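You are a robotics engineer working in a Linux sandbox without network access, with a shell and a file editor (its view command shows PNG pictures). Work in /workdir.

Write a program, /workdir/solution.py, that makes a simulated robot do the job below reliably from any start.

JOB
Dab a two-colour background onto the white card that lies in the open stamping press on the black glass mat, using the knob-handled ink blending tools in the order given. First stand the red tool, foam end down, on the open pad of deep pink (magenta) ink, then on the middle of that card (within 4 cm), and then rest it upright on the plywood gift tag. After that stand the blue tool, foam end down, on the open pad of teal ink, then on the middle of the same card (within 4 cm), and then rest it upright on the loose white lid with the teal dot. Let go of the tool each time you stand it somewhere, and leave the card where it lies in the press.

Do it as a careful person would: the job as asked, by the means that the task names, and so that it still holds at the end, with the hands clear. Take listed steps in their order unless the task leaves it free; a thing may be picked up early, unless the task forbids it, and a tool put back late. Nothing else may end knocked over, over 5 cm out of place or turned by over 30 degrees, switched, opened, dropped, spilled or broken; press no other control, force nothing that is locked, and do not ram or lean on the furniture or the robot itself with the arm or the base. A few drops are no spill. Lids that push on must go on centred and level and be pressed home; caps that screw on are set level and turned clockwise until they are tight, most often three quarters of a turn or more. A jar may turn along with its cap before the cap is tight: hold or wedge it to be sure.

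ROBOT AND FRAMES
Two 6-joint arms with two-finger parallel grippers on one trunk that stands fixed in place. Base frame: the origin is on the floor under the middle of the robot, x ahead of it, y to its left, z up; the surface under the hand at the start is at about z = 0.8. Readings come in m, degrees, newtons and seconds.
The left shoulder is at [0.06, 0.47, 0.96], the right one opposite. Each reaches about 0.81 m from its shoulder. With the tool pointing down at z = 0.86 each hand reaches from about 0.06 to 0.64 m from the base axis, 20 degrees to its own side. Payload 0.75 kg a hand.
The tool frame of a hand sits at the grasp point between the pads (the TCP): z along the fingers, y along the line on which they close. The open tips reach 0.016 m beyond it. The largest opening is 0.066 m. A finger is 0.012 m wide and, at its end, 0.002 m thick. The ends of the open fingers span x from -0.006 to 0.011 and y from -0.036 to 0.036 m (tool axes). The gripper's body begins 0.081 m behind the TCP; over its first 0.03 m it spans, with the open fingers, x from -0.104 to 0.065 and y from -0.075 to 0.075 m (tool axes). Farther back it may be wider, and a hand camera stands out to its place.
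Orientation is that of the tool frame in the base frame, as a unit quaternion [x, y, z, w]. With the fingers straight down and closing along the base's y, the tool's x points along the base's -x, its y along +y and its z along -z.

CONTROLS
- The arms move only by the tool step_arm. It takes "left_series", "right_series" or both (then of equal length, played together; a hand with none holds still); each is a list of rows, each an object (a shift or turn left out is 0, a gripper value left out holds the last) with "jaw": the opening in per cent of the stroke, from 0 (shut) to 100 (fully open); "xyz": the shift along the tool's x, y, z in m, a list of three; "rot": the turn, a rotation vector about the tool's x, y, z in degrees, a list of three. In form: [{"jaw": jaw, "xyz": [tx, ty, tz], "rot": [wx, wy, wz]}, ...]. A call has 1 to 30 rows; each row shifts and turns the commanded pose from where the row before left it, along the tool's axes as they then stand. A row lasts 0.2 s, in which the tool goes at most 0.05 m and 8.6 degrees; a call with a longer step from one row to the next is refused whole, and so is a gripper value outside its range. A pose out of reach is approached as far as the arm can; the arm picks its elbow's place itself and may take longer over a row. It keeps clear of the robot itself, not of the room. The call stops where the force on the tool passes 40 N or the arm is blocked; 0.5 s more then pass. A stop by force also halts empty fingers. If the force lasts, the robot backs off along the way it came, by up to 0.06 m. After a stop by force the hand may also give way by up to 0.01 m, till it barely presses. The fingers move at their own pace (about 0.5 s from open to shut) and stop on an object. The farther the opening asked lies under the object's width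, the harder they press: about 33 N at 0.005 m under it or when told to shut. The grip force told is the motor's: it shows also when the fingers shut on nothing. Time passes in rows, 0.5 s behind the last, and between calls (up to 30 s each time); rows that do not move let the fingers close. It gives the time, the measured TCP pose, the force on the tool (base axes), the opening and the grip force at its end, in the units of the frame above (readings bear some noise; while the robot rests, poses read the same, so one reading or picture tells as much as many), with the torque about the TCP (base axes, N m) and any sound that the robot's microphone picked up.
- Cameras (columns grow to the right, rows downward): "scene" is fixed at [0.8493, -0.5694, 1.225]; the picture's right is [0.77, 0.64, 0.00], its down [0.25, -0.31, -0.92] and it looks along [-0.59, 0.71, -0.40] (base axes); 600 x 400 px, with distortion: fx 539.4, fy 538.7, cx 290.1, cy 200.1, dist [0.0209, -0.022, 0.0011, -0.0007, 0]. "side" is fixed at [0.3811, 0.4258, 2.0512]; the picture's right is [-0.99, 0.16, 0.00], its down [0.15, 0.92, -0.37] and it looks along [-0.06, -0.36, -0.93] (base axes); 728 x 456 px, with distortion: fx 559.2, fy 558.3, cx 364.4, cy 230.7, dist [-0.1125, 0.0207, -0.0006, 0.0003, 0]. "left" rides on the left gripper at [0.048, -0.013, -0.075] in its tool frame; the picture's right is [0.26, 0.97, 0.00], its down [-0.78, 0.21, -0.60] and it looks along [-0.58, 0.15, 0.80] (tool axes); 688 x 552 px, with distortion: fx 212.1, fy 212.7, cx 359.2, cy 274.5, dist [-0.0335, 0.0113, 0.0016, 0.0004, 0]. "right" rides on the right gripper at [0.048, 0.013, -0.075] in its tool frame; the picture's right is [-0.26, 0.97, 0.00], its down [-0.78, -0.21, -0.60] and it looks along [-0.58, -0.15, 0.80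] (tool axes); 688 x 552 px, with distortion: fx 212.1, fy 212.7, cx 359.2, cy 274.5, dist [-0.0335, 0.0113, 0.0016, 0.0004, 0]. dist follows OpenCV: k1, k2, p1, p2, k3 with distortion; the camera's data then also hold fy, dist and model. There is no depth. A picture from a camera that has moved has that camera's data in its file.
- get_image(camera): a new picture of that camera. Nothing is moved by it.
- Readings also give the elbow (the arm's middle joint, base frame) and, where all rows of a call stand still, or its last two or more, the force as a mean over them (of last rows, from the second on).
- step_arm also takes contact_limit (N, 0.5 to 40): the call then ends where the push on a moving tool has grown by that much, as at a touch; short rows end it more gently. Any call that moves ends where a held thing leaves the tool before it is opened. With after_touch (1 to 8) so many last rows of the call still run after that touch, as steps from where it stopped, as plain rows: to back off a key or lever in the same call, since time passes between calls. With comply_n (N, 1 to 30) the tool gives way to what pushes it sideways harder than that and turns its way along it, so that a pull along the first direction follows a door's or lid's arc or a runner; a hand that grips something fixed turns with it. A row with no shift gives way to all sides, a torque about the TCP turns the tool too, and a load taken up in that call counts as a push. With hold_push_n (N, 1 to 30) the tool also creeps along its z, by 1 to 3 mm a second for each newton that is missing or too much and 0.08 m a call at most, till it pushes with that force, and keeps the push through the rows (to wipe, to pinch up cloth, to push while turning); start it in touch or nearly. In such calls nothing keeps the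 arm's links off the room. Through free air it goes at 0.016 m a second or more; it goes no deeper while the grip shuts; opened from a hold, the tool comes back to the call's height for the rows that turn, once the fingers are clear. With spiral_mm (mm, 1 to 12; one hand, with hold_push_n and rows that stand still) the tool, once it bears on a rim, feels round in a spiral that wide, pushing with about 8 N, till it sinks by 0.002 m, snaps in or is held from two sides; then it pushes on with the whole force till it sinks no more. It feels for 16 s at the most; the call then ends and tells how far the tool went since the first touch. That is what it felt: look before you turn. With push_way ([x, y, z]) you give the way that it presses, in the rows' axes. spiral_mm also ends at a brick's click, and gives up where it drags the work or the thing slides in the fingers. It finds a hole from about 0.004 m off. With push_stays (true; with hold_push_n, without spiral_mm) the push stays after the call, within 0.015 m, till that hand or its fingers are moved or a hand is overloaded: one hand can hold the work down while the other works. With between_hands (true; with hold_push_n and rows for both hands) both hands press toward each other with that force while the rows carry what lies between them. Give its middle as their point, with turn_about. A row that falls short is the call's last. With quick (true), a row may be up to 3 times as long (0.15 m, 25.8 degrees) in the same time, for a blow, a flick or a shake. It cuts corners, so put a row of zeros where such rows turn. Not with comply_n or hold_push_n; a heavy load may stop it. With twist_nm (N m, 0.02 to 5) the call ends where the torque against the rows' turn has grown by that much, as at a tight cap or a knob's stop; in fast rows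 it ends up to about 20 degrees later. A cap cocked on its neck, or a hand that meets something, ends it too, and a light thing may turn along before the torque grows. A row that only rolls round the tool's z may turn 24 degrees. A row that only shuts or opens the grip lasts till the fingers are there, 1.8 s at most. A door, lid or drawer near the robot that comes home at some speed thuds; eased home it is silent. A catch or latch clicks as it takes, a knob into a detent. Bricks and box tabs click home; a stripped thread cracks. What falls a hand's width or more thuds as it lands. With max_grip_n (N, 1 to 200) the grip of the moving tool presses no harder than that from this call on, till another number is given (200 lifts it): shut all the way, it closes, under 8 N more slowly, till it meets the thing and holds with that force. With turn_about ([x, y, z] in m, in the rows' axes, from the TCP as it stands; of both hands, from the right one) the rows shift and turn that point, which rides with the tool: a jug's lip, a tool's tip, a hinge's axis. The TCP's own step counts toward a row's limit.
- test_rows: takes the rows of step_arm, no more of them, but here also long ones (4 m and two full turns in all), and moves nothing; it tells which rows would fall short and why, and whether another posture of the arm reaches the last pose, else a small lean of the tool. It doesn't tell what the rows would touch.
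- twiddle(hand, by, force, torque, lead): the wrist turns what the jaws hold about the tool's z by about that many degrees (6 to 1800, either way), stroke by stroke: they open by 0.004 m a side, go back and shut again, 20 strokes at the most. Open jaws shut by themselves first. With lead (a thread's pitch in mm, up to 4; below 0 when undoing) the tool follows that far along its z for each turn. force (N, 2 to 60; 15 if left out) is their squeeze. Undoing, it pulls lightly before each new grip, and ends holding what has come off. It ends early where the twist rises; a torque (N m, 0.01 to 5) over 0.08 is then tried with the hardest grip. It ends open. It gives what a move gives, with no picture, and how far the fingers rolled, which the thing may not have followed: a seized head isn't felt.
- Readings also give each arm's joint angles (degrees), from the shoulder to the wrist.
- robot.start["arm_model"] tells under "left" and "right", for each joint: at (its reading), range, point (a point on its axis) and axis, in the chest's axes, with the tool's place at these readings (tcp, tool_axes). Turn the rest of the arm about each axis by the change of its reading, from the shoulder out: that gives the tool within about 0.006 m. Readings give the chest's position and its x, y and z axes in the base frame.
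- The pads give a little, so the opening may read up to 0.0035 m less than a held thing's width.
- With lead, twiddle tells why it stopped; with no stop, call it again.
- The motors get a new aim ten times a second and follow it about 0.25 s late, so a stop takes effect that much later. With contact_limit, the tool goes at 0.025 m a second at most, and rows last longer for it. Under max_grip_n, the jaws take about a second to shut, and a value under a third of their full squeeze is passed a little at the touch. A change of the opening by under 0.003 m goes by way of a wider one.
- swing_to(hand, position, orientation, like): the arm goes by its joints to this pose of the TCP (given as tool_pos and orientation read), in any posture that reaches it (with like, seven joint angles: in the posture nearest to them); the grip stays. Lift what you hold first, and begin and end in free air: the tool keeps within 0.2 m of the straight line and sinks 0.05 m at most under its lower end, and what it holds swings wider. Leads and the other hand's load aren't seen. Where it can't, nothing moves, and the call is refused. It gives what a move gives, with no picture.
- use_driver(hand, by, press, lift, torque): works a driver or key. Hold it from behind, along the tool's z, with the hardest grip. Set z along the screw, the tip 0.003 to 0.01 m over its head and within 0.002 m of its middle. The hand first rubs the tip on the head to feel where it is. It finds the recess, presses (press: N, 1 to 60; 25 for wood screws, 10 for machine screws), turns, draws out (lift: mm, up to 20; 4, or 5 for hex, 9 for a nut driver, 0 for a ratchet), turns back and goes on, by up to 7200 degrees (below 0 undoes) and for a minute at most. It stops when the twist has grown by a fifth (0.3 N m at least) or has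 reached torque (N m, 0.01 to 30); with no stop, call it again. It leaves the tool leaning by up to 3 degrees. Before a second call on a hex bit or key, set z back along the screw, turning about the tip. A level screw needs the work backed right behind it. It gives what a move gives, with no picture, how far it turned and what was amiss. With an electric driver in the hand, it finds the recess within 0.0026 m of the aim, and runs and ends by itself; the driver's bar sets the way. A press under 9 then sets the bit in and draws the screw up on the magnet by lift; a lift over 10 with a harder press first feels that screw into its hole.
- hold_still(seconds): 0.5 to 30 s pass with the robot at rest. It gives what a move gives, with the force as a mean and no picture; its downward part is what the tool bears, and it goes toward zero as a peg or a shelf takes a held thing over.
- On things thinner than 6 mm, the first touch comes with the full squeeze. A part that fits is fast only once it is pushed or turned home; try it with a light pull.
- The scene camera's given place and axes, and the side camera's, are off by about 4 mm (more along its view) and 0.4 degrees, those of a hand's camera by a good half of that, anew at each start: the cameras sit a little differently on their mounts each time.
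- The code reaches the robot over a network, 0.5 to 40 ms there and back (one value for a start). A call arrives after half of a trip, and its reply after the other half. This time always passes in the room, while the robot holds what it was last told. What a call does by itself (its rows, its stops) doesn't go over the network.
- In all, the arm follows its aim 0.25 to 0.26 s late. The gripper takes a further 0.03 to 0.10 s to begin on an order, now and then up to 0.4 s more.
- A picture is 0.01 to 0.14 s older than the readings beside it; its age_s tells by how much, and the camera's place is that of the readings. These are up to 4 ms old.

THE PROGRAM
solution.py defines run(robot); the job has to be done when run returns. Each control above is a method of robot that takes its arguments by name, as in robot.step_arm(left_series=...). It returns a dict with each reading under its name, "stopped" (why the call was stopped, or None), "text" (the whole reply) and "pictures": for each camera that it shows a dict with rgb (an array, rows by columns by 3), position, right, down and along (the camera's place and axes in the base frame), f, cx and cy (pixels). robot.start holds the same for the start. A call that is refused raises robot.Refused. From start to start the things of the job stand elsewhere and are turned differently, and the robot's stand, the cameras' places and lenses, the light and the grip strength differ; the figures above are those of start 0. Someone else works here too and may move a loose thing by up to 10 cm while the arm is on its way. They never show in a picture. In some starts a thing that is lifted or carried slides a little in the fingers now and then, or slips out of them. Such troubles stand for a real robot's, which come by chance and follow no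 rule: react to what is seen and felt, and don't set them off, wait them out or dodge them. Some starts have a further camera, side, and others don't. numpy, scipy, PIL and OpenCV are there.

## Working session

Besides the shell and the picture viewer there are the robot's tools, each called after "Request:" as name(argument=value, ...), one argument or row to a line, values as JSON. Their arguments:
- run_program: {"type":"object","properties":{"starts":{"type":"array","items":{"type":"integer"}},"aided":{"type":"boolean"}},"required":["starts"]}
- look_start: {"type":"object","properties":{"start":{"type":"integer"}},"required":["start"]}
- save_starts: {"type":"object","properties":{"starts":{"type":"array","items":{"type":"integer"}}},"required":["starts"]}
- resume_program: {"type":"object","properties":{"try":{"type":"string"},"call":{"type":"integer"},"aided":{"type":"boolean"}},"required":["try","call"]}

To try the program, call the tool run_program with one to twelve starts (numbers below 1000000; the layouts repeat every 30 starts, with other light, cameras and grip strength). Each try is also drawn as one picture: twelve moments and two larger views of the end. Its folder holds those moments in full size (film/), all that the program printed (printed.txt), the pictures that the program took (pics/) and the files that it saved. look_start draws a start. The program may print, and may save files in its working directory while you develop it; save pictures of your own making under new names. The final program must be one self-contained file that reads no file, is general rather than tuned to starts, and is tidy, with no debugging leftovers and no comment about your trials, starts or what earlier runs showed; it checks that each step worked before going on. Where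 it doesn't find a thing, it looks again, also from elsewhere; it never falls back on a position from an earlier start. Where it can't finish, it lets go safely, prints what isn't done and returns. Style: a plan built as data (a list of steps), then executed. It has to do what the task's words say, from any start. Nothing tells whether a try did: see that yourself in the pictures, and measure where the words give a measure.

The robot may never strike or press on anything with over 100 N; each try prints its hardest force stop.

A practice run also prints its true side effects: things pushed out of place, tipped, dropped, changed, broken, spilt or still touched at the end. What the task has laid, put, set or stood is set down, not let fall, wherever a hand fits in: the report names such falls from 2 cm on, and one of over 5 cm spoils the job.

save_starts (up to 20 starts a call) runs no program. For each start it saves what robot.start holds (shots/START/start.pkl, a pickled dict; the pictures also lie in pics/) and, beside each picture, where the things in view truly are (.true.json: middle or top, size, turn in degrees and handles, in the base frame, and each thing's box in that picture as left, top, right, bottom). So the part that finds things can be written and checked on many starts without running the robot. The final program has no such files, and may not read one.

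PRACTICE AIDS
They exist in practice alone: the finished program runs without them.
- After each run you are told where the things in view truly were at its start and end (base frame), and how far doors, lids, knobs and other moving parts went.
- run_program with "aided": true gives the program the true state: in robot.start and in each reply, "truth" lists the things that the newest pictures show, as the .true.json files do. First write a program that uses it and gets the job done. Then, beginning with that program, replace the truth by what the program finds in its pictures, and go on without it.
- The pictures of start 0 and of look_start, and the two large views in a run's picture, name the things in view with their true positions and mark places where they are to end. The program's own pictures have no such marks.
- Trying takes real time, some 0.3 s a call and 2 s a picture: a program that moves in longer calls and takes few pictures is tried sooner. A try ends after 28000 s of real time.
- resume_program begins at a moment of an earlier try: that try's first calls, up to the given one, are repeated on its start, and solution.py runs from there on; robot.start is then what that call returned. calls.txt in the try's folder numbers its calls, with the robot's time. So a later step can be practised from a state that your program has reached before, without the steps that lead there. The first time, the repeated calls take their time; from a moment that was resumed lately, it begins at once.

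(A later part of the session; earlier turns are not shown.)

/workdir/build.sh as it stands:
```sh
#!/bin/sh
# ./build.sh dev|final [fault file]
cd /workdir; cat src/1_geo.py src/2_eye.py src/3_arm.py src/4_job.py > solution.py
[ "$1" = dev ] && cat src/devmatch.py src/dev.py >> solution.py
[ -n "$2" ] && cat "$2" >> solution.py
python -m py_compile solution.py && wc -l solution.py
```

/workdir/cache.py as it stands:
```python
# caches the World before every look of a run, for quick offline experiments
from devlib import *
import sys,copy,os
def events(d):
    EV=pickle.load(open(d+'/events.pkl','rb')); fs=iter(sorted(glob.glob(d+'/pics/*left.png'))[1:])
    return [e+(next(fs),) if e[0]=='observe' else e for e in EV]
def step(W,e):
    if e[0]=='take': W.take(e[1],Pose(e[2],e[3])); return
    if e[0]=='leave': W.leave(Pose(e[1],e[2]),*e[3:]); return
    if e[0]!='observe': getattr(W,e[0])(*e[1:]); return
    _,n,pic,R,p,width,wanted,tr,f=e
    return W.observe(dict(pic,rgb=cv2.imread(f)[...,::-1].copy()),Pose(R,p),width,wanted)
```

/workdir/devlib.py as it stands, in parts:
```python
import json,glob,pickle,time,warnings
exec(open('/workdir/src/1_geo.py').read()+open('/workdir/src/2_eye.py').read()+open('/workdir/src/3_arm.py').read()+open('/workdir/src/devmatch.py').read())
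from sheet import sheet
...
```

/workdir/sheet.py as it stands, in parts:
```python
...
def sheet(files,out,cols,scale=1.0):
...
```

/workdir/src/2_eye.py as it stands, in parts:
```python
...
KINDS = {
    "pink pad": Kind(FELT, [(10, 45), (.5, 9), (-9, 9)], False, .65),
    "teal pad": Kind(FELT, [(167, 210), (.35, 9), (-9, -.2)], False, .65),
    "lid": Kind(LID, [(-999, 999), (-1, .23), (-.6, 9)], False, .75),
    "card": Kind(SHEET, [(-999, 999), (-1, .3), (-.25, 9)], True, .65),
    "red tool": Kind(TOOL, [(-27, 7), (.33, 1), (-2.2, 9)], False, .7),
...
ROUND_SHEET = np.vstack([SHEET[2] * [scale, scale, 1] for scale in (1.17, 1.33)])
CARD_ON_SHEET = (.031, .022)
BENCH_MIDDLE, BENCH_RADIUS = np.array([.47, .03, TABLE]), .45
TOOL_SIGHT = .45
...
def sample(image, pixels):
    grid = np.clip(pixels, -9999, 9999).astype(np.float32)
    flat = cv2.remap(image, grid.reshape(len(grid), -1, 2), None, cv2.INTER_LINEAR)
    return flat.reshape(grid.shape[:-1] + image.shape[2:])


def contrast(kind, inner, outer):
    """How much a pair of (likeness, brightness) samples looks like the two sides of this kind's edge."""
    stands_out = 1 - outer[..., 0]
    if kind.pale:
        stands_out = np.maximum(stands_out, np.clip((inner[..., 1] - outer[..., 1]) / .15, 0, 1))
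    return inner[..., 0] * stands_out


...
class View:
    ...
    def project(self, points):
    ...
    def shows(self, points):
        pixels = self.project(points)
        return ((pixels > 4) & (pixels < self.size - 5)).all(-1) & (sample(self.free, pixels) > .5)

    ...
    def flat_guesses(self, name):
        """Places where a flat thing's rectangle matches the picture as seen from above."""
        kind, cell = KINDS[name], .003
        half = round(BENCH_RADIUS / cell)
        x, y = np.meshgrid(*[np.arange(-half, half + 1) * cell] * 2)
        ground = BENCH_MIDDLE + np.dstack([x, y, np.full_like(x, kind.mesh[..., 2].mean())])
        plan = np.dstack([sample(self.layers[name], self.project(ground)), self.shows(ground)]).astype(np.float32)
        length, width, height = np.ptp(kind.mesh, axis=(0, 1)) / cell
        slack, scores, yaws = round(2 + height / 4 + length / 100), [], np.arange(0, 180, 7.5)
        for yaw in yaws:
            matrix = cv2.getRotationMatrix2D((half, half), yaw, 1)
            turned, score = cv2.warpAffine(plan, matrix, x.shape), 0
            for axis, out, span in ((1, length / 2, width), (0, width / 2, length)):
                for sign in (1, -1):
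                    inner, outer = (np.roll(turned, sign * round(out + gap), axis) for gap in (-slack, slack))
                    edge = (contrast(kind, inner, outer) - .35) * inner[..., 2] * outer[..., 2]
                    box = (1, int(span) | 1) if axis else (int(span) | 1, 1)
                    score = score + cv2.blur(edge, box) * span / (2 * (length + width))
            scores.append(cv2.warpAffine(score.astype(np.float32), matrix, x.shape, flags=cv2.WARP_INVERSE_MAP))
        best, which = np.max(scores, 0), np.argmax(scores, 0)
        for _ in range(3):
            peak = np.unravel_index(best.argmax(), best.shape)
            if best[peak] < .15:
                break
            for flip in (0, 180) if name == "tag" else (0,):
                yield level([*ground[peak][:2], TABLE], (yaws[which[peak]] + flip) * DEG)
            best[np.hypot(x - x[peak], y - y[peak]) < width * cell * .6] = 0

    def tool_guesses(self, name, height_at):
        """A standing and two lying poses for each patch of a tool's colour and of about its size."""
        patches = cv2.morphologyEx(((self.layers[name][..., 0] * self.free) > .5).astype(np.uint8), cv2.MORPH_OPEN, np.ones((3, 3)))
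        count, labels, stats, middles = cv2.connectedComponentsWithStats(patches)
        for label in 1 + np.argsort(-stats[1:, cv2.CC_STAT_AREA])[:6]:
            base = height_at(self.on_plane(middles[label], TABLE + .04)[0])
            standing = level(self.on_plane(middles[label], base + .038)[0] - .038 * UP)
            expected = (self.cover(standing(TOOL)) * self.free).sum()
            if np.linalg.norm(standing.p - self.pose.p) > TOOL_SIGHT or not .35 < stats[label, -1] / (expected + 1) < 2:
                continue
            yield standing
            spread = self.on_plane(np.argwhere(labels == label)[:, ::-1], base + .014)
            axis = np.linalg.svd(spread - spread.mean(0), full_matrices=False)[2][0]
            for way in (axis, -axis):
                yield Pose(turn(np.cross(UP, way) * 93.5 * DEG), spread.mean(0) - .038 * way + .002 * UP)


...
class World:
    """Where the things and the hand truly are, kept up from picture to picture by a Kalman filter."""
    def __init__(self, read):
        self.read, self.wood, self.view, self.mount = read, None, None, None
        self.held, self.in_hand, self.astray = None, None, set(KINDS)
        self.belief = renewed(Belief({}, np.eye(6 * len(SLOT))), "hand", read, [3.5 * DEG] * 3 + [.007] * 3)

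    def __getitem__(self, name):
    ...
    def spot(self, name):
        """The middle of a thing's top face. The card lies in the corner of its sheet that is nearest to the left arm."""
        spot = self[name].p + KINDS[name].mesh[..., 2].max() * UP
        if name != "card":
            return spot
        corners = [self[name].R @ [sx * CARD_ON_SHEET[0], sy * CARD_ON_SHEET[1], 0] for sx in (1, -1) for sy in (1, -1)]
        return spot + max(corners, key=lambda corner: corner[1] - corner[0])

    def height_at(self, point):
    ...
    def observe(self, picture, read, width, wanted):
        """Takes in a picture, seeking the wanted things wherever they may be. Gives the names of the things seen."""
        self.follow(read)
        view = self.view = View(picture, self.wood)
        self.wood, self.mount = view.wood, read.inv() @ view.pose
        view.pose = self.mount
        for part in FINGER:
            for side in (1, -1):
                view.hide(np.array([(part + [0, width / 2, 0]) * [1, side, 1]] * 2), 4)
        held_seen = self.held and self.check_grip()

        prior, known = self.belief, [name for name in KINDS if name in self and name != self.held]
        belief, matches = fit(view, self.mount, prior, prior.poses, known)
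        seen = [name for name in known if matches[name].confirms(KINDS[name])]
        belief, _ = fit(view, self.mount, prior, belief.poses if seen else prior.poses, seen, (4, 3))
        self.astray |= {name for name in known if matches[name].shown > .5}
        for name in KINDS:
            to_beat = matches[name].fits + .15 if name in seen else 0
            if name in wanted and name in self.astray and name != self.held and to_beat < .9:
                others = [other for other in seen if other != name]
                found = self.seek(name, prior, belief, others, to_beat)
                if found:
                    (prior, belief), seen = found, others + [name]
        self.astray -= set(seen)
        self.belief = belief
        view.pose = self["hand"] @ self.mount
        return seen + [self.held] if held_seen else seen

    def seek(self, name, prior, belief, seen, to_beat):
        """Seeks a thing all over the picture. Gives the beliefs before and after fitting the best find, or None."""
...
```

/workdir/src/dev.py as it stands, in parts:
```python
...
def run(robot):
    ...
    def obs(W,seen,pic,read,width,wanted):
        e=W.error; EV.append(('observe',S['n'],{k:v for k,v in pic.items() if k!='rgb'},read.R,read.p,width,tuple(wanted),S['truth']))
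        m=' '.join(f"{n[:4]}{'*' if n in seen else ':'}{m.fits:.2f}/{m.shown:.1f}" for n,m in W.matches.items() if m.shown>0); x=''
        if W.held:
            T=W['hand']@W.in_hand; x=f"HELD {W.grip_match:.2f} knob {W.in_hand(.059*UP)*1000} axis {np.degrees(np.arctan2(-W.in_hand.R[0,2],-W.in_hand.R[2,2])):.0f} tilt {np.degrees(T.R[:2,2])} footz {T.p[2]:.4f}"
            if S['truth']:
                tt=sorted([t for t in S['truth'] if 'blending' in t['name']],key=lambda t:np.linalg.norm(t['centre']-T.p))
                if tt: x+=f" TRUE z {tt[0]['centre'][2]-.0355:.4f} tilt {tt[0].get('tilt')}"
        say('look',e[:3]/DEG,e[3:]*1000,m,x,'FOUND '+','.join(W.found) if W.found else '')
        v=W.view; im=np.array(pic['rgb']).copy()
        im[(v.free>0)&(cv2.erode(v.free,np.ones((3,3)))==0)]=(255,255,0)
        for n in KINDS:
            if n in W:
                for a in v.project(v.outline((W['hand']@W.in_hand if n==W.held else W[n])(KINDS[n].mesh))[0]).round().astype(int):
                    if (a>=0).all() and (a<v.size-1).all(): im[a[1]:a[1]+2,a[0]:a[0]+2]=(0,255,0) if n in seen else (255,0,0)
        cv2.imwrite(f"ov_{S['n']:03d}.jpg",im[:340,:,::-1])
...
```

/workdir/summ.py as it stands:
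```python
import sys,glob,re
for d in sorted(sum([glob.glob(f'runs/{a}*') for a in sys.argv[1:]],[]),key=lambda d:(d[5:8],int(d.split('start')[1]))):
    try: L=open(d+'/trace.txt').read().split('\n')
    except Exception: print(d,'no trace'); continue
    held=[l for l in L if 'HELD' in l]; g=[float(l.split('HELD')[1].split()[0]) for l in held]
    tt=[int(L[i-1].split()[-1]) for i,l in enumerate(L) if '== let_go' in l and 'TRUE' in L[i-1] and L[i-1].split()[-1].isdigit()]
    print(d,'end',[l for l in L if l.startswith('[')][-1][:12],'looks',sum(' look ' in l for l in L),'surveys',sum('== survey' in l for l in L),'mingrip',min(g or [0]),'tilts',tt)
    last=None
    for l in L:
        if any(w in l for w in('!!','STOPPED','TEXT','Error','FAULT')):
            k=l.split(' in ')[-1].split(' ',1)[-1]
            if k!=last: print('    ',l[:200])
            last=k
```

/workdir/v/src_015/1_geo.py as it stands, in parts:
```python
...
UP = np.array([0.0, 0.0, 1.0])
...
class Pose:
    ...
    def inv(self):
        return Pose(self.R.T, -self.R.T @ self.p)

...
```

```bash
cd /workdir; python - <<'E'
def sub(f,a,b):
    s=open(f).read(); assert s.count(a)==1,(f,a,s.count(a)); open(f,'w').write(s.replace(a,b))
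f='src/2_eye.py'
sub(f,'''CARD_ON_SHEET = (.031, .022)
''','''
# The white card lies on a larger sheet of scrap paper, which stands out from the press and is found first.
# PAPER is a millimetre grid over that sheet, and the card's middle lies within the part ROOM_FOR_CARD of it.
CARD_MM = np.array([141, 109])
PAPER = np.stack(np.meshgrid(np.arange(-108, 109), np.arange(-82, 83), [9.5]), -1)[:, :, 0] / 1000
ROOM_FOR_CARD = tuple(slice(side // 2, -(side // 2)) for side in CARD_MM[::-1])

''')
sub(f,'''def contrast(kind''','''def beside(image, step):
    """For each pixel, the value of the one that lies this step away."""
    return cv2.warpAffine(image, np.c_[np.eye(2), -step], image.shape[::-1])


def contrast(kind''')
sub(f,"np.arange(0, 180, 7.5)","np.arange(-90, 90, 7.5)")
sub(f,'''    def tool_guesses(''','''    def card_votes(self, sheet):
        """Rates each place for the card on its sheet. The card is the cleaner and creamier paper, and may show a dark seam."""
        shown = self.shows(sheet(PAPER))
        paper = np.log(sample(self.rgb, self.project(sheet(PAPER))) + 1e-3) + self.wood[2]
        light, cream = paper.min(2), paper[..., 1] - paper[..., 2]
        lit = cv2.erode(np.float32(shown & (light > np.median(light[shown]) - .4)), np.ones((3, 3)))
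        clean = lit * np.clip(1.75 - cv2.morphologyEx(light * lit, cv2.MORPH_BLACKHAT, np.ones((9, 9))) / .03, 0, 1)
        matt = clean * (paper[..., 1:].max(2) < np.log(256))
        votes = 6 * cv2.blur(clean - lit, (CARD_MM - 8).tolist())
        for out in np.array([(1, 0), (-1, 0), (0, 1), (0, -1)]):
            step = np.clip((beside(cream, -3 * out) - beside(cream, 3 * out)) / .02, -1, 1)
            seam = np.clip((np.minimum(beside(light, -2 * out), beside(light, 2 * out)) - light) / .015 - .3, 0, 1)
            edge = (step * beside(matt, -3 * out) * beside(matt, 3 * out)
                    + cv2.dilate(seam * lit * beside(clean, -3 * out), np.ones(1 + 2 * abs(out[::-1]))))
            votes += beside(cv2.blur(edge, np.where(out, 1, CARD_MM).tolist()), out * (CARD_MM // 2)) / 4
        return votes[ROOM_FOR_CARD]

    def tool_guesses(''')
sub(f,'''        """The middle of a thing's top face. The card lies in the corner of its sheet that is nearest to the left arm."""
        spot = self[name].p + KINDS[name].mesh[..., 2].max() * UP
        if name != "card":
            return spot
        corners = [self[name].R @ [sx * CARD_ON_SHEET[0], sy * CARD_ON_SHEET[1], 0] for sx in (1, -1) for sy in (1, -1)]
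        return spot + max(corners, key=lambda corner: corner[1] - corner[0])
''','''        """The middle of a thing's top face."""
        if name == "card":
            odds = np.exp((self.card_votes - self.card_votes.max()) / .04)
            return self[name](np.tensordot(odds / odds.sum(), PAPER[ROOM_FOR_CARD]))
        return self[name].p + KINDS[name].mesh[..., 2].max() * UP
''')
sub(f,'''        self.held, self.in_hand, self.astray = None, None, set(KINDS)
''','''        self.held, self.in_hand, self.astray = None, None, set(KINDS)
        self.card_votes = np.zeros(PAPER[ROOM_FOR_CARD].shape[:2])
''')
sub(f,'''        view.pose = self["hand"] @ self.mount
        return seen +''','''        view.pose = self["hand"] @ self.mount
        if "card" in seen and view.shows(self["card"](PAPER)).mean() > .1:
            self.card_votes += view.card_votes(self["card"])
        return seen +''')
sub('src/dev.py',"'FOUND '+','.join(W.found) if W.found else '')","'FOUND '+','.join(W.found) if W.found else '','CARD %s'%(W['card'].inv()(W.spot('card'))[:2]*1000) if 'card' in seen else '')")
E
cat > t10.py <<'E'
# card offset estimate over whole runs: error at the sight look, hover look, worst later
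from cache import *
from multiprocessing import Pool
def one(d):
    cv2.setNumThreads(1)
    E=events(d); W=World(Pose(E[0][3],E[0][4])); err=[]; first=[]
    for e in E:
        s=step(W,e)
        if e[0]=='observe' and 'card' in W:
            if e[6][0]=='card' and W.held: first.append(len(err))
            err.append(np.linalg.norm(W['card'].inv()(W.spot('card'))[:2]*1000-[-31,22]))
    if len(first)<2: return d,None
    return d,(err[0],err[first[0]],err[first[1]],max(err[first[1]:]))
if __name__=='__main__':
    R=[r for r in Pool(2).map(one,sorted(sum([glob.glob(f'runs/{a}*') for a in sys.argv[1:]],[]))) if r[1]]
    A=np.array([r[1] for r in R]); print(len(A),'max',A.max(0),'median',np.median(A,0))
    for d,r in R:
        if max(r[1:])>8: print(d,np.array(r))
E
OMP_NUM_THREADS=1 python t10.py 012 013 014 015 016
```

```text
27 max [38.1 16.3  3.4  5.2] median [2.8 1.6 1.6 2.3]
runs/013_start4 [38.1 15.   2.4  3. ]
runs/013_start7 [32.7 16.3  2.8  4.2]
runs/016_start27 [36.7 14.1  2.3  5.2]
```

```bash
cd /workdir; python mkfault.py "{16:[(0,'drop',0.3,-60,0),(1,'stop')],20:[(0,'tool',0.07,0.06),(0,'place',-0.06,-0.07),(1,'drop',0.5,0,0),(2,'place',0.05,0.08),(3,'tool',0,-0.09),(3,'place',0.08,0.05),(5,'place',0,0.1)],7:[(0,'place',0.02,0.0),(2,'drop',0.6,0,0),(3,'place',0.0,0.025),(4,'drop',0.3,0,0),(5,'drop',0.8,0,0)],12:[(2,'drop',0.85,20,30),(3,'stop')]}"; ./build.sh dev src/fault.py
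```

```text
1052 solution.py
```

Request:
run_program(
  starts=[16,20,7,12],
  aided=true,
)

```text
start 16: the program ran to its end; ended at 131 s after 99 calls; force stops 1, the hardest at 40 N; side effects: none; picture: runs/017_start16/film.png
truly, at the start (base frame, m): ink blending tool middle [0.471, 0.173, 0.835], turned -86.0 degrees; pink ink pad middle [0.412, 0.051, 0.809], turned -2.0 degrees; card panel middle [0.667, 0.184, 0.81], its own corners [[0.596, 0.236, 0.81], [0.598, 0.127, 0.81], [0.739, 0.131, 0.81], [0.737, 0.24, 0.81]], 100% lying open; plywood gift tag middle [0.427, -0.121, 0.801], turned 30.0 degrees; ink blending tool middle [0.307, 0.25, 0.835], turned 99.0 degrees; teal ink pad middle [0.308, 0.098, 0.809], turned 174.0 degrees; teal ink pad lid middle [0.3, -0.08, 0.806], turned -90.0 degrees; grey ink pad lid middle [0.529, -0.072, 0.82], turned 2.0 degrees; grey ink pad middle [0.529, -0.072, 0.814], turned 2.0 degrees; masking tape strip middle [0.642, 0.076, 0.813], turned -90.0 degrees; background stamp middle [0.67, -0.064, 0.817], turned -89.0 degrees
truly, at the end (base frame, m): ink blending tool middle [0.404, 0.03, 0.853], turned -11.0 degrees; pink ink pad middle [0.403, 0.032, 0.809], turned -1.0 degrees; card panel middle [0.667, 0.184, 0.81], its own corners [[0.596, 0.236, 0.81], [0.598, 0.127, 0.81], [0.739, 0.131, 0.81], [0.737, 0.24, 0.81]], 100% lying open; plywood gift tag middle [0.427, -0.121, 0.801], turned 30.0 degrees; ink blending tool middle [0.307, 0.25, 0.835], turned 99.0 degrees; teal ink pad middle [0.308, 0.098, 0.809], turned 174.0 degrees; teal ink pad lid middle [0.3, -0.08, 0.806], turned -90.0 degrees; grey ink pad lid middle [0.529, -0.072, 0.82], turned 2.0 degrees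; grey ink pad middle [0.529, -0.072, 0.814], turned 2.0 degrees; masking tape strip middle [0.642, 0.076, 0.813], turned -90.0 degrees; background stamp middle [0.67, -0.064, 0.817], turned -89.0 degrees; scrap paper sheet middle [0.698, 0.162, 0.809], its own corners [[0.589, 0.244, 0.809], [0.59, 0.079, 0.809], [0.807, 0.08, 0.809], [0.806, 0.245, 0.809]], 100% lying open; stamping press middle [0.698, 0.16, 0.812], turned -90.0 degrees; glass craft mat middle [0.708, 0.106, 0.802], turned -90.0 degrees; cleaning cloth middle [0.405, -0.674, 0.803], its own corners [[0.296, -0.577, 0.803], [0.305, -0.772, 0.803], [0.501, -0.764, 0.806], [0.493, -0.57, 0.803]], 100% lying open; stamping press lid middle [0.699, -0.046, 0.812], turned to 181.0 degrees (shut 0.0, open 181.0)
truly, parts that move: stamping press lid turns from 0 (shut) to 181 (open) degrees: 181 at the start, 181 to 181 on the way, 181 at the end; embossing folder leaf turns from 0 (shut) to 112 (open) degrees: -0 at the start, -0 to -0 on the way, -0 at the end; embosser platform slides from 0 (shut) to 252 (open) mm: 0 at the start, 0 to 0 on the way, 0 at the end; embosser crank turns from 0 (shut) to 360 (open) degrees: 0 at the start, 0 to 0 on the way, 0 at the end
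CRASH f, step.action)(*step.things)
           ~~~~~~~~~~~~~~~~~~~~~~~~~~^^^^^^^^^^^^^^
  File "solution.py", line 1050, in stand2
    if due('stop',lambda l:l==(tool,place)): raise SystemError('test over')
                                             ^^^^^^^^^^^^^^^^^^^^^^^^^^^^^^
SystemError: test over

start 20: the program ran to its end; ended at 242 s after 174 calls; force stops 0; side effects: none; picture: runs/017_start20/film.png
truly, at the start (base frame, m): ink blending tool middle [0.511, 0.181, 0.835], turned -17.0 degrees; pink ink pad middle [0.483, 0.06, 0.809], turned 100.0 degrees; card panel middle [0.717, 0.184, 0.81], its own corners [[0.646, 0.236, 0.81], [0.648, 0.127, 0.81], [0.789, 0.131, 0.81], [0.787, 0.24, 0.81]], 100% lying open; plywood gift tag middle [0.454, -0.155, 0.801], turned -113.0 degrees; ink blending tool middle [0.358, 0.227, 0.835], turned -51.0 degrees; teal ink pad middle [0.321, 0.078, 0.809], turned 13.0 degrees; teal ink pad lid middle [0.35, -0.08, 0.806], turned -90.0 degrees; grey ink pad lid middle [0.579, -0.072, 0.82], turned 2.0 degrees; grey ink pad middle [0.579, -0.072, 0.814], turned 2.0 degrees; masking tape strip middle [0.692, 0.076, 0.813], turned -90.0 degrees; lilac ink pad middle [0.709, 0.346, 0.814], turned -105.0 degrees; stamping press middle [0.748, 0.16, 0.812], turned -90.0 degrees; scrap paper sheet middle [0.748, 0.162, 0.809], its own corners [[0.639, 0.244, 0.809], [0.64, 0.079, 0.809], [0.857, 0.08, 0.809], [0.856, 0.245, 0.809]], 100% lying open
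truly, at the end (base frame, m): ink blending tool middle [0.453, -0.158, 0.838], turned -34.0 degrees; pink ink pad middle [0.483, 0.06, 0.809], turned 100.0 degrees; card panel middle [0.717, 0.183, 0.81], its own corners [[0.645, 0.235, 0.81], [0.648, 0.126, 0.81], [0.789, 0.13, 0.81], [0.786, 0.239, 0.81]], 100% lying open; plywood gift tag middle [0.454, -0.155, 0.801], turned -113.0 degrees; ink blending tool middle [0.349, -0.083, 0.848], turned -84.0 degrees; teal ink pad middle [0.321, 0.078, 0.809], turned 13.0 degrees; teal ink pad lid middle [0.35, -0.08, 0.806], turned -90.0 degrees; grey ink pad lid middle [0.579, -0.072, 0.82], turned 2.0 degrees; cleaning cloth middle [0.455, -0.674, 0.803], its own corners [[0.346, -0.577, 0.803], [0.355, -0.772, 0.803], [0.551, -0.764, 0.806], [0.543, -0.57, 0.803]], 100% lying open; grey ink pad middle [0.579, -0.072, 0.814], turned 2.0 degrees; masking tape strip middle [0.692, 0.076, 0.813], turned -90.0 degrees
truly, parts that move: stamping press lid turns from 0 (shut) to 181 (open) degrees: 181 at the start, 181 to 181 on the way, 181 at the end

start 7: the program ran to its end; ended at 994 s after 689 calls; force stops 0; side effects: dauber tipped; ink teal/cap was pushed out of place; dauber was dropped, not set down; picture: runs/017_start7/film.png
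truly, at the start (base frame, m): ink blending tool middle [0.469, 0.143, 0.835], turned -92.0 degrees; pink ink pad middle [0.474, 0.038, 0.809], turned -169.0 degrees; card panel middle [0.717, 0.184, 0.81], its own corners [[0.646, 0.237, 0.81], [0.648, 0.128, 0.81], [0.789, 0.131, 0.81], [0.787, 0.24, 0.81]], 100% lying open; plywood gift tag middle [0.469, -0.11, 0.801], turned -162.0 degrees; ink blending tool middle [0.317, 0.183, 0.835], turned -33.0 degrees; teal ink pad middle [0.344, 0.036, 0.809], turned 178.0 degrees; teal ink pad lid middle [0.35, -0.08, 0.806], turned -90.0 degrees; grey ink pad lid middle [0.579, -0.072, 0.82], turned 2.0 degrees; grey ink pad middle [0.579, -0.072, 0.814], turned 2.0 degrees
truly, at the end (base frame, m): ink blending tool middle [0.498, -0.121, 0.838], turned 60.0 degrees; pink ink pad middle [0.474, 0.038, 0.809], turned -170.0 degrees; card panel middle [0.717, 0.184, 0.81], its own corners [[0.646, 0.237, 0.81], [0.648, 0.128, 0.81], [0.789, 0.132, 0.81], [0.787, 0.241, 0.81]], 100% lying open; plywood gift tag middle [0.497, -0.119, 0.801], turned -160.0 degrees; ink blending tool middle [0.462, -0.108, 0.816], turned 15.0 degrees; teal ink pad middle [0.344, 0.036, 0.809], turned 178.0 degrees; teal ink pad lid middle [0.408, -0.175, 0.806], turned -90.0 degrees; grey ink pad lid middle [0.58, -0.072, 0.82], turned 2.0 degrees; cleaning cloth middle [0.455, -0.674, 0.803], its own corners [[0.346, -0.577, 0.803], [0.355, -0.772, 0.803], [0.552, -0.764, 0.806], [0.543, -0.57, 0.803]], 100% lying open; grey ink pad middle [0.58, -0.072, 0.814], turned 2.0 degrees; masking tape strip middle [0.692, 0.076, 0.813], turned -90.0 degrees
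truly, parts that move: stamping press lid turns from 0 (shut) to 181 (open) degrees: 181 at the start, 181 to 181 on the way, 181 at the end; embosser crank turns from 0 (shut) to 360 (open) degrees: 0 at the start, 0 to 0 on the way, 0 at the end; embossing folder leaf turns from 0 (shut) to 112 (open) degrees: -0 at the start, -0 to -0 on the way, -0 at the end; embosser platform slides from 0 (shut) to 252 (open) mm: 0 at the start, 0 to 0 on the way, 0 at the end
Stopped: cannot line up with the blue tool. Not done:
- stand the blue tool on the lid
- confirm the red tool on the tag
- confirm the blue tool on the lid

start 12: the program ran to its end; ended at 115 s after 86 calls; force stops 0; side effects: dauber tipped; dauber was dropped, not set down; picture: runs/017_start12/film.png
truly, at the start (base frame, m): ink blending tool middle [0.449, 0.157, 0.835], turned -120.0 degrees; pink ink pad middle [0.425, 0.066, 0.809], turned -97.0 degrees; card panel middle [0.667, 0.184, 0.81], its own corners [[0.596, 0.237, 0.81], [0.598, 0.128, 0.81], [0.739, 0.131, 0.81], [0.737, 0.24, 0.81]], 100% lying open; plywood gift tag middle [0.437, -0.209, 0.801], turned 88.0 degrees; ink blending tool middle [0.261, 0.18, 0.835], turned -14.0 degrees; teal ink pad middle [0.27, 0.059, 0.809], turned 90.0 degrees; teal ink pad lid middle [0.3, -0.08, 0.806], turned -90.0 degrees; grey ink pad lid middle [0.529, -0.072, 0.82], turned 2.0 degrees; grey ink pad middle [0.529, -0.072, 0.814], turned 2.0 degrees; masking tape strip middle [0.642, 0.076, 0.813], turned -90.0 degrees
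truly, at the end (base frame, m): ink blending tool middle [0.461, -0.243, 0.816], turned -79.0 degrees; pink ink pad middle [0.425, 0.066, 0.809], turned -97.0 degrees; card panel middle [0.667, 0.184, 0.81], its own corners [[0.596, 0.237, 0.81], [0.598, 0.128, 0.81], [0.739, 0.131, 0.81], [0.737, 0.24, 0.81]], 100% lying open; plywood gift tag middle [0.436, -0.209, 0.801], turned 88.0 degrees; ink blending tool middle [0.261, 0.18, 0.835], turned -14.0 degrees; teal ink pad middle [0.27, 0.059, 0.809], turned 90.0 degrees; teal ink pad lid middle [0.3, -0.08, 0.806], turned -90.0 degrees; grey ink pad lid middle [0.529, -0.072, 0.82], turned 2.0 degrees; cleaning cloth middle [0.405, -0.674, 0.803], its own corners [[0.296, -0.577, 0.803], [0.305, -0.772, 0.803], [0.502, -0.764, 0.806], [0.493, -0.57, 0.803]], 100% lying open; grey ink pad middle [0.529, -0.072, 0.814], turned 2.0 degrees; masking tape strip middle [0.642, 0.076, 0.813], turned -90.0 degrees; stamping press middle [0.698, 0.16, 0.812], turned -90.0 degrees; scrap paper sheet middle [0.698, 0.163, 0.809], its own corners [[0.589, 0.245, 0.809], [0.59, 0.079, 0.809], [0.807, 0.08, 0.809], [0.806, 0.246, 0.809]], 100% lying open; lilac ink pad middle [0.659, 0.346, 0.814], turned -105.0 degrees; glass craft mat middle [0.708, 0.107, 0.802], turned -90.0 degrees; background stamp middle [0.67, -0.063, 0.817], turned -89.0 degrees
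truly, parts that move: stamping press lid turns from 0 (shut) to 181 (open) degrees: 181 at the start, 181 to 181 on the way, 181 at the end
Stopped: the red tool is out of reach. Not done:
- stand the red tool on the tag
- stand the blue tool on the teal pad
- stand the blue tool on the card
- stand the blue tool on the lid
- confirm the red tool on the tag
- confirm the blue tool on the lid
```

```bash
cd /workdir; python summ.py 017 | cut -c1-150; grep -n "FAULT (5" -A42 runs/017_start7/trace.txt | cut -c1-150
```

```text
runs/017_start7 end [689 994.4]  looks 308 surveys 36 mingrip 0.63 tilts [0]
     [ 15  19.2] FAULT (0, 'place', 0.02, 0.0)
     [ 54  69.5] FAULT (2, 'drop', 0.6, 0, 0)
     [ 58  78.0] !! Setback in stand injected slip
     [102 140.3] !! Setback in stand the red tool needs another grip for the tag
     [135 185.7] FAULT (3, 'place', 0.0, 0.025)
     [154 210.6] FAULT (4, 'drop', 0.3, 0, 0)
     [158 218.1] !! Setback in stand injected slip
     [180 255.5] !! Setback in stand the blue tool needs another grip for the card
     [213 300.9] FAULT (5, 'drop', 0.8, 0, 0)
     [217 309.8] !! Setback in stand injected slip
     [294 418.9] !! Setback in pick_up cannot line up with the blue tool
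     [646 941.0] !! Setback in survey cannot find the blue tool
     [688 990.5] !! Setback in pick_up cannot line up with the blue tool
runs/017_start12 end [ 86 114.6]  looks 32 surveys 2 mingrip 0.94 tilts []
     [ 55  72.4] FAULT (2, 'drop', 0.85, 20, 30)
     [ 60  84.1] !! Setback in stand injected slip
     [ 70  98.8] !! Setback in pick_up the red tool is out of reach
runs/017_start16 end [ 99 131.2]  looks 37 surveys 1 mingrip 0.92 tilts []
     [ 17  24.0] FAULT (0, 'drop', 0.3, -60, 0)
     [ 22  35.0] !! Setback in stand injected slip
     [ 52  64.3] STOPPED stopped in row 4 (left hand): the force on the tool passed its limit at 40 N (the readings are from after the stop); the comm
     [ 76 100.7] !! Setback in stand the red tool needs another grip for the pink pad
     [ 99 131.2] FAULT (1, 'stop')
         if due('stop',lambda l:l==(tool,place)): raise SystemError('test over')
     SystemError: test over
runs/017_start20 end [174 242.0]  looks 72 surveys 5 mingrip 0.85 tilts [2, 1]
     [  6   8.3] FAULT (0, 'tool', 0.07, 0.06)
     [ 17  22.8] FAULT (0, 'place', -0.06, -0.07)
     [ 40  52.2] FAULT (1, 'drop', 0.5, 0, 0)
     [ 44  59.5] !! Setback in stand injected slip
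     [ 79 104.2] FAULT (2, 'place', 0.05, 0.08)
     [ 93 125.9] FAULT (3, 'tool', 0, -0.09)
     [104 140.1] FAULT (3, 'place', 0.08, 0.05)
     [151 204.1] FAULT (5, 'place', 0, 0.1)
266:[213 300.9] FAULT (5, 'drop', 0.8, 0, 0)
267-[214 305.8] go [0.42, -0.024, 0.905] [51.9 -1. ] err [ 0.   0.9 -0.5] [-0.1  0.3] e 81 F [2.6, -3.9, 6.3] w 0.0202
268-[215 307.3] jaws (70, 70, 70, 70) 0.0462 0.1
269-[216 308.8] go [0.42, -0.023, 0.933] [51.7 -0.8] err [ 0.   0.6 -0.5] [ 0.1 -0. ] e 80 F [-2.4, 1.8, -10.3] w 0.0462
270-[217 309.8] jaws (0,) 0.0 25.8
271-[217 309.8] !! Setback in stand injected slip
272-[217 309.8] == recover
273-[218 311.1] jaws (100, 100) 0.066 0.1
274-[220 313.8] go [0.419, -0.024, 0.97] [51.9 -0.7] err [-1.5  0.5  1.6] [-0.1  0.1] e 78 F [-0.7, 2.7, -9.1] w 0.066
275-[221 313.8] look [ 0.5 -2.2 -1.2] [-1.3 -1.9  1. ] pink*0.96/0.3 lid*1.00/0.1 card*0.84/0.3 red *0.87/1.0 tag:0.54/1.0 blue*0.77/1.0  FOUND blue t
276-[221 313.8] == stand blue tool lid
277-[221 313.8] == pick_up blue tool lid
278-[222 318.2] go [0.395, -0.068, 0.889] [29.2 81.4] err [ 0.6 -0.1  0.8] [ 0.1 -0. ] e 51 F [3.0, -5.3, 5.9] w 0.066
279-[223 318.2] look [ 1.1 -1.7 -0.5] [ 0.7  1.9 -0.5] teal*1.00/0.3 lid*0.98/0.7 red *0.82/1.0 blue*0.78/1.0 tag:0.52/1.0   
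280-[224 320.6] go [0.408, -0.096, 0.843] [30.  81.4] err [ 1.  -1.3  2.7] [ 0.4 -0.2] e 41 F [-15.3, 24.7, 1.6] w 0.066
281-[225 320.6] look [ 1.1 -1.6 -0.8] [ 1.   2.2 -1.7] lid*0.98/0.6 red *0.84/1.0 blue*0.68/1.0 tag:0.50/1.0   
282-[226 321.8] jaws (65,) 0.0429 0.0
283-[227 323.6] go [0.415, -0.107, 0.822] [30.1 81.4] err [ 1.5 -3.5 16.5] [ 1.6 -0.2] e 35 F [-12.5, 20.5, 9.6] w 0.0425
284-[228 323.6] look [ 1.  -1.3 -0.7] [ 0.9  2.7 -1.7] lid:0.50/0.4 red *0.71/1.0 blue:0.50/1.0 tag:0.39/0.9   
285-[229 325.9] go [0.405, -0.092, 0.881] [31.6 81.2] err [-1.4  2.  -6.8] [-1.  -0.1] e 44 F [3.6, -4.1, -6.8] w 0.0429
286-[230 325.9] look [ 1.5 -2.1 -2.4] [-2.7  7.4  0. ] teal:0.00/0.2 lid*0.93/0.5 red *0.78/1.0 blue*0.62/1.0 tag:0.48/1.0   
287-[231 328.4] go [0.397, -0.079, 0.89] [30.2 79.3] err [-1.5  0.4 -9.2] [-1.1  0. ] e 48 F [1.8, -1.8, 5.2] w 0.0429
288-[232 328.4] look [ 1.2 -1.8 -2.5] [-1.5  7.3 -0.3] teal:0.25/0.3 lid*0.99/0.6 red *0.80/1.0 blue*0.69/1.0 tag:0.48/1.0   
289-[233 330.6] go [0.411, -0.101, 0.843] [30.1 79.1] err [-0.6 -0.2 -1.5] [ 0.1 -0. ] e 38 F [-16.4, 26.1, 1.6] w 0.0429
290-[234 330.6] look [ 1.2 -1.5 -2.7] [-1.6  6.9 -1.7] lid*0.92/0.5 red *0.84/1.0 blue*0.80/1.0 tag:0.46/1.0   
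291-[235 331.5] jaws (65,) 0.0429 0.1
292-[236 333.1] go [0.419, -0.112, 0.822] [30.2 78.8] err [ 2.8 -2.4 16.3] [1.6 0.1] e 31 F [-16.3, 26.0, 9.5] w 0.0429
293-[237 333.1] look [ 1.1 -1.5 -2.7] [-1.9  6.4 -1.7] lid:0.58/0.4 red *0.79/1.0 blue:0.28/1.0 tag:0.40/0.9   
294-[238 335.3] go [0.41, -0.096, 0.881] [31.9 78.9] err [-0.7  1.5 -0.9] [-0.4 -0.1] e 41 F [15.2, -26.4, -4.3] w 0.0429
295-[239 335.3] look [ 2.  -1.5 -3.4] [-3.6 10.4  0.8] teal:0.00/0.1 lid*1.00/0.5 red *0.79/1.0 blue:0.44/1.0 tag:0.48/1.0   
296-[239 335.3] == survey blue tool
297-[240 339.5] go [0.357, 0.173, 1.04] [5. 0.] err [ 0.4 -0.6 -0.8] [-0.4 -0.1] e 72 F [12.5, -13.3, 4.4] w 0.0429
298-[241 339.5] look [ 1.9 -4.3 -1.6] [-6.3 -1.7 -3.1] pink*0.97/0.8 teal*0.93/0.8 lid*1.00/0.3 card:0.33/0.2   
299-[242 342.0] go [0.414, 0.117, 1.04] [30.  0.] err [  0.9   0.1 -10.7] [-1.3  0.1] e 77 F [-0.1, -0.3, 5.6] w 0.0429
300-[243 342.0] look [-0.  -2.5 -1.6] [ 0.4  6.3 -1.9] pink*0.99/1.0 teal*1.00/0.5 lid*1.00/1.0 card*0.83/0.9 red *0.90/1.0 blue*0.56/1.0 tag:0.42/1.0
301-[244 347.8] go [0.392, -0.077, 0.888] [33.7 79. ] err [-0.2 -0.4 -1.5] [-0.  -0.1] e 55 F [3.1, -5.4, 5.6] w 0.0429
302-[245 347.8] look [-0.3 -2.5 -1.7] [-3.4  6.6 -2.5] teal*0.95/0.2 lid*1.00/0.6 red *0.85/1.0 blue*0.72/1.0 tag:0.41/1.0  FOUND blue tool 
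303-[246 350.2] go [0.418, -0.103, 0.846] [33.4 72. ] err [ 0.6 -1.8  4. ] [0.6 0.3] e 40 F [-16.4, 25.3, 0.5] w 0.0429
304-[247 350.2] look [ 0.6 -1.8 -2.1] [-2.4  5.4 -1.5] lid*0.92/0.4 red *0.82/1.0 blue:0.55/1.0 tag:0.42/1.0   
305-[248 352.5] go [0.407, -0.086, 0.891] [34.  72.3] err [0.4 0.2 1.9] [ 0.2 -0.5] e 49 F [14.4, -24.0, -3.6] w 0.0429
306-[249 352.5] look [ 0.9 -1.9 -1.9] [-2.5  5.3 -0.6] lid*0.98/0.5 red *0.85/1.0 blue*0.78/1.0 tag:0.47/1.0   
307-[250 354.5] go [0.4, -0.077, 0.888] [34.8 72.3] err [-0.3 -0.1 -2.8] [0.  0.1] e 55 F [-1.4, 4.3, 2.8] w 0.0429
308-[251 354.5] look [ 0.8 -1.8 -1.8] [-2.6  5.2 -0.4] teal*0.91/0.1 lid*0.98/0.6 red *0.86/1.0 blue*0.72/1.0 tag:0.42/1.0   
```

```bash
cd /workdir; ./build.sh dev; cat > slides.py <<'E'
# in-hand changes between looks and re-found things, from the traces
import sys,glob,re,numpy as np
for d in sorted(sum([glob.glob(f'runs/{a}*') for a in sys.argv[1:]],[])):
    last=None; big=(0,0); found=[]; started=False
    for l in open(d+'/trace.txt'):
        started|='== stand' in l
        if 'let_go' in l: last=None
        if started and 'FOUND' in l: found.append(l[1:4].strip()+l.split('FOUND')[1].split('CARD')[0].rstrip())
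        m=re.search(r'knob \[(.*?)\] axis (-?\d+)',l)
        if m:
            k=np.r_[np.array(m[1].split(),float),float(m[2])]
            if last is not None: big=(max(big[0],np.linalg.norm(k[:3]-last[:3])),max(big[1],abs(k[3]-last[3])))
            last=k
    print(d[5:],'slide %.1fmm %.0fdeg'%big,*found)
E
python slides.py 016
```

```text
1026 solution.py
016_start21 slide 2.4mm 4deg 92 red tool 121 red tool
016_start22 slide 1.2mm 1deg 55 tag 100 red tool 126 red tool
016_start24 slide 2.0mm 2deg 75 red tool 115 red tool
016_start25 slide 1.4mm 1deg
016_start26 slide 1.4mm 2deg
016_start27 slide 1.3mm 2deg 86 red tool 115 red tool
016_start28 slide 1.5mm 1deg
016_start29 slide 1.4mm 4deg 121 red tool
```

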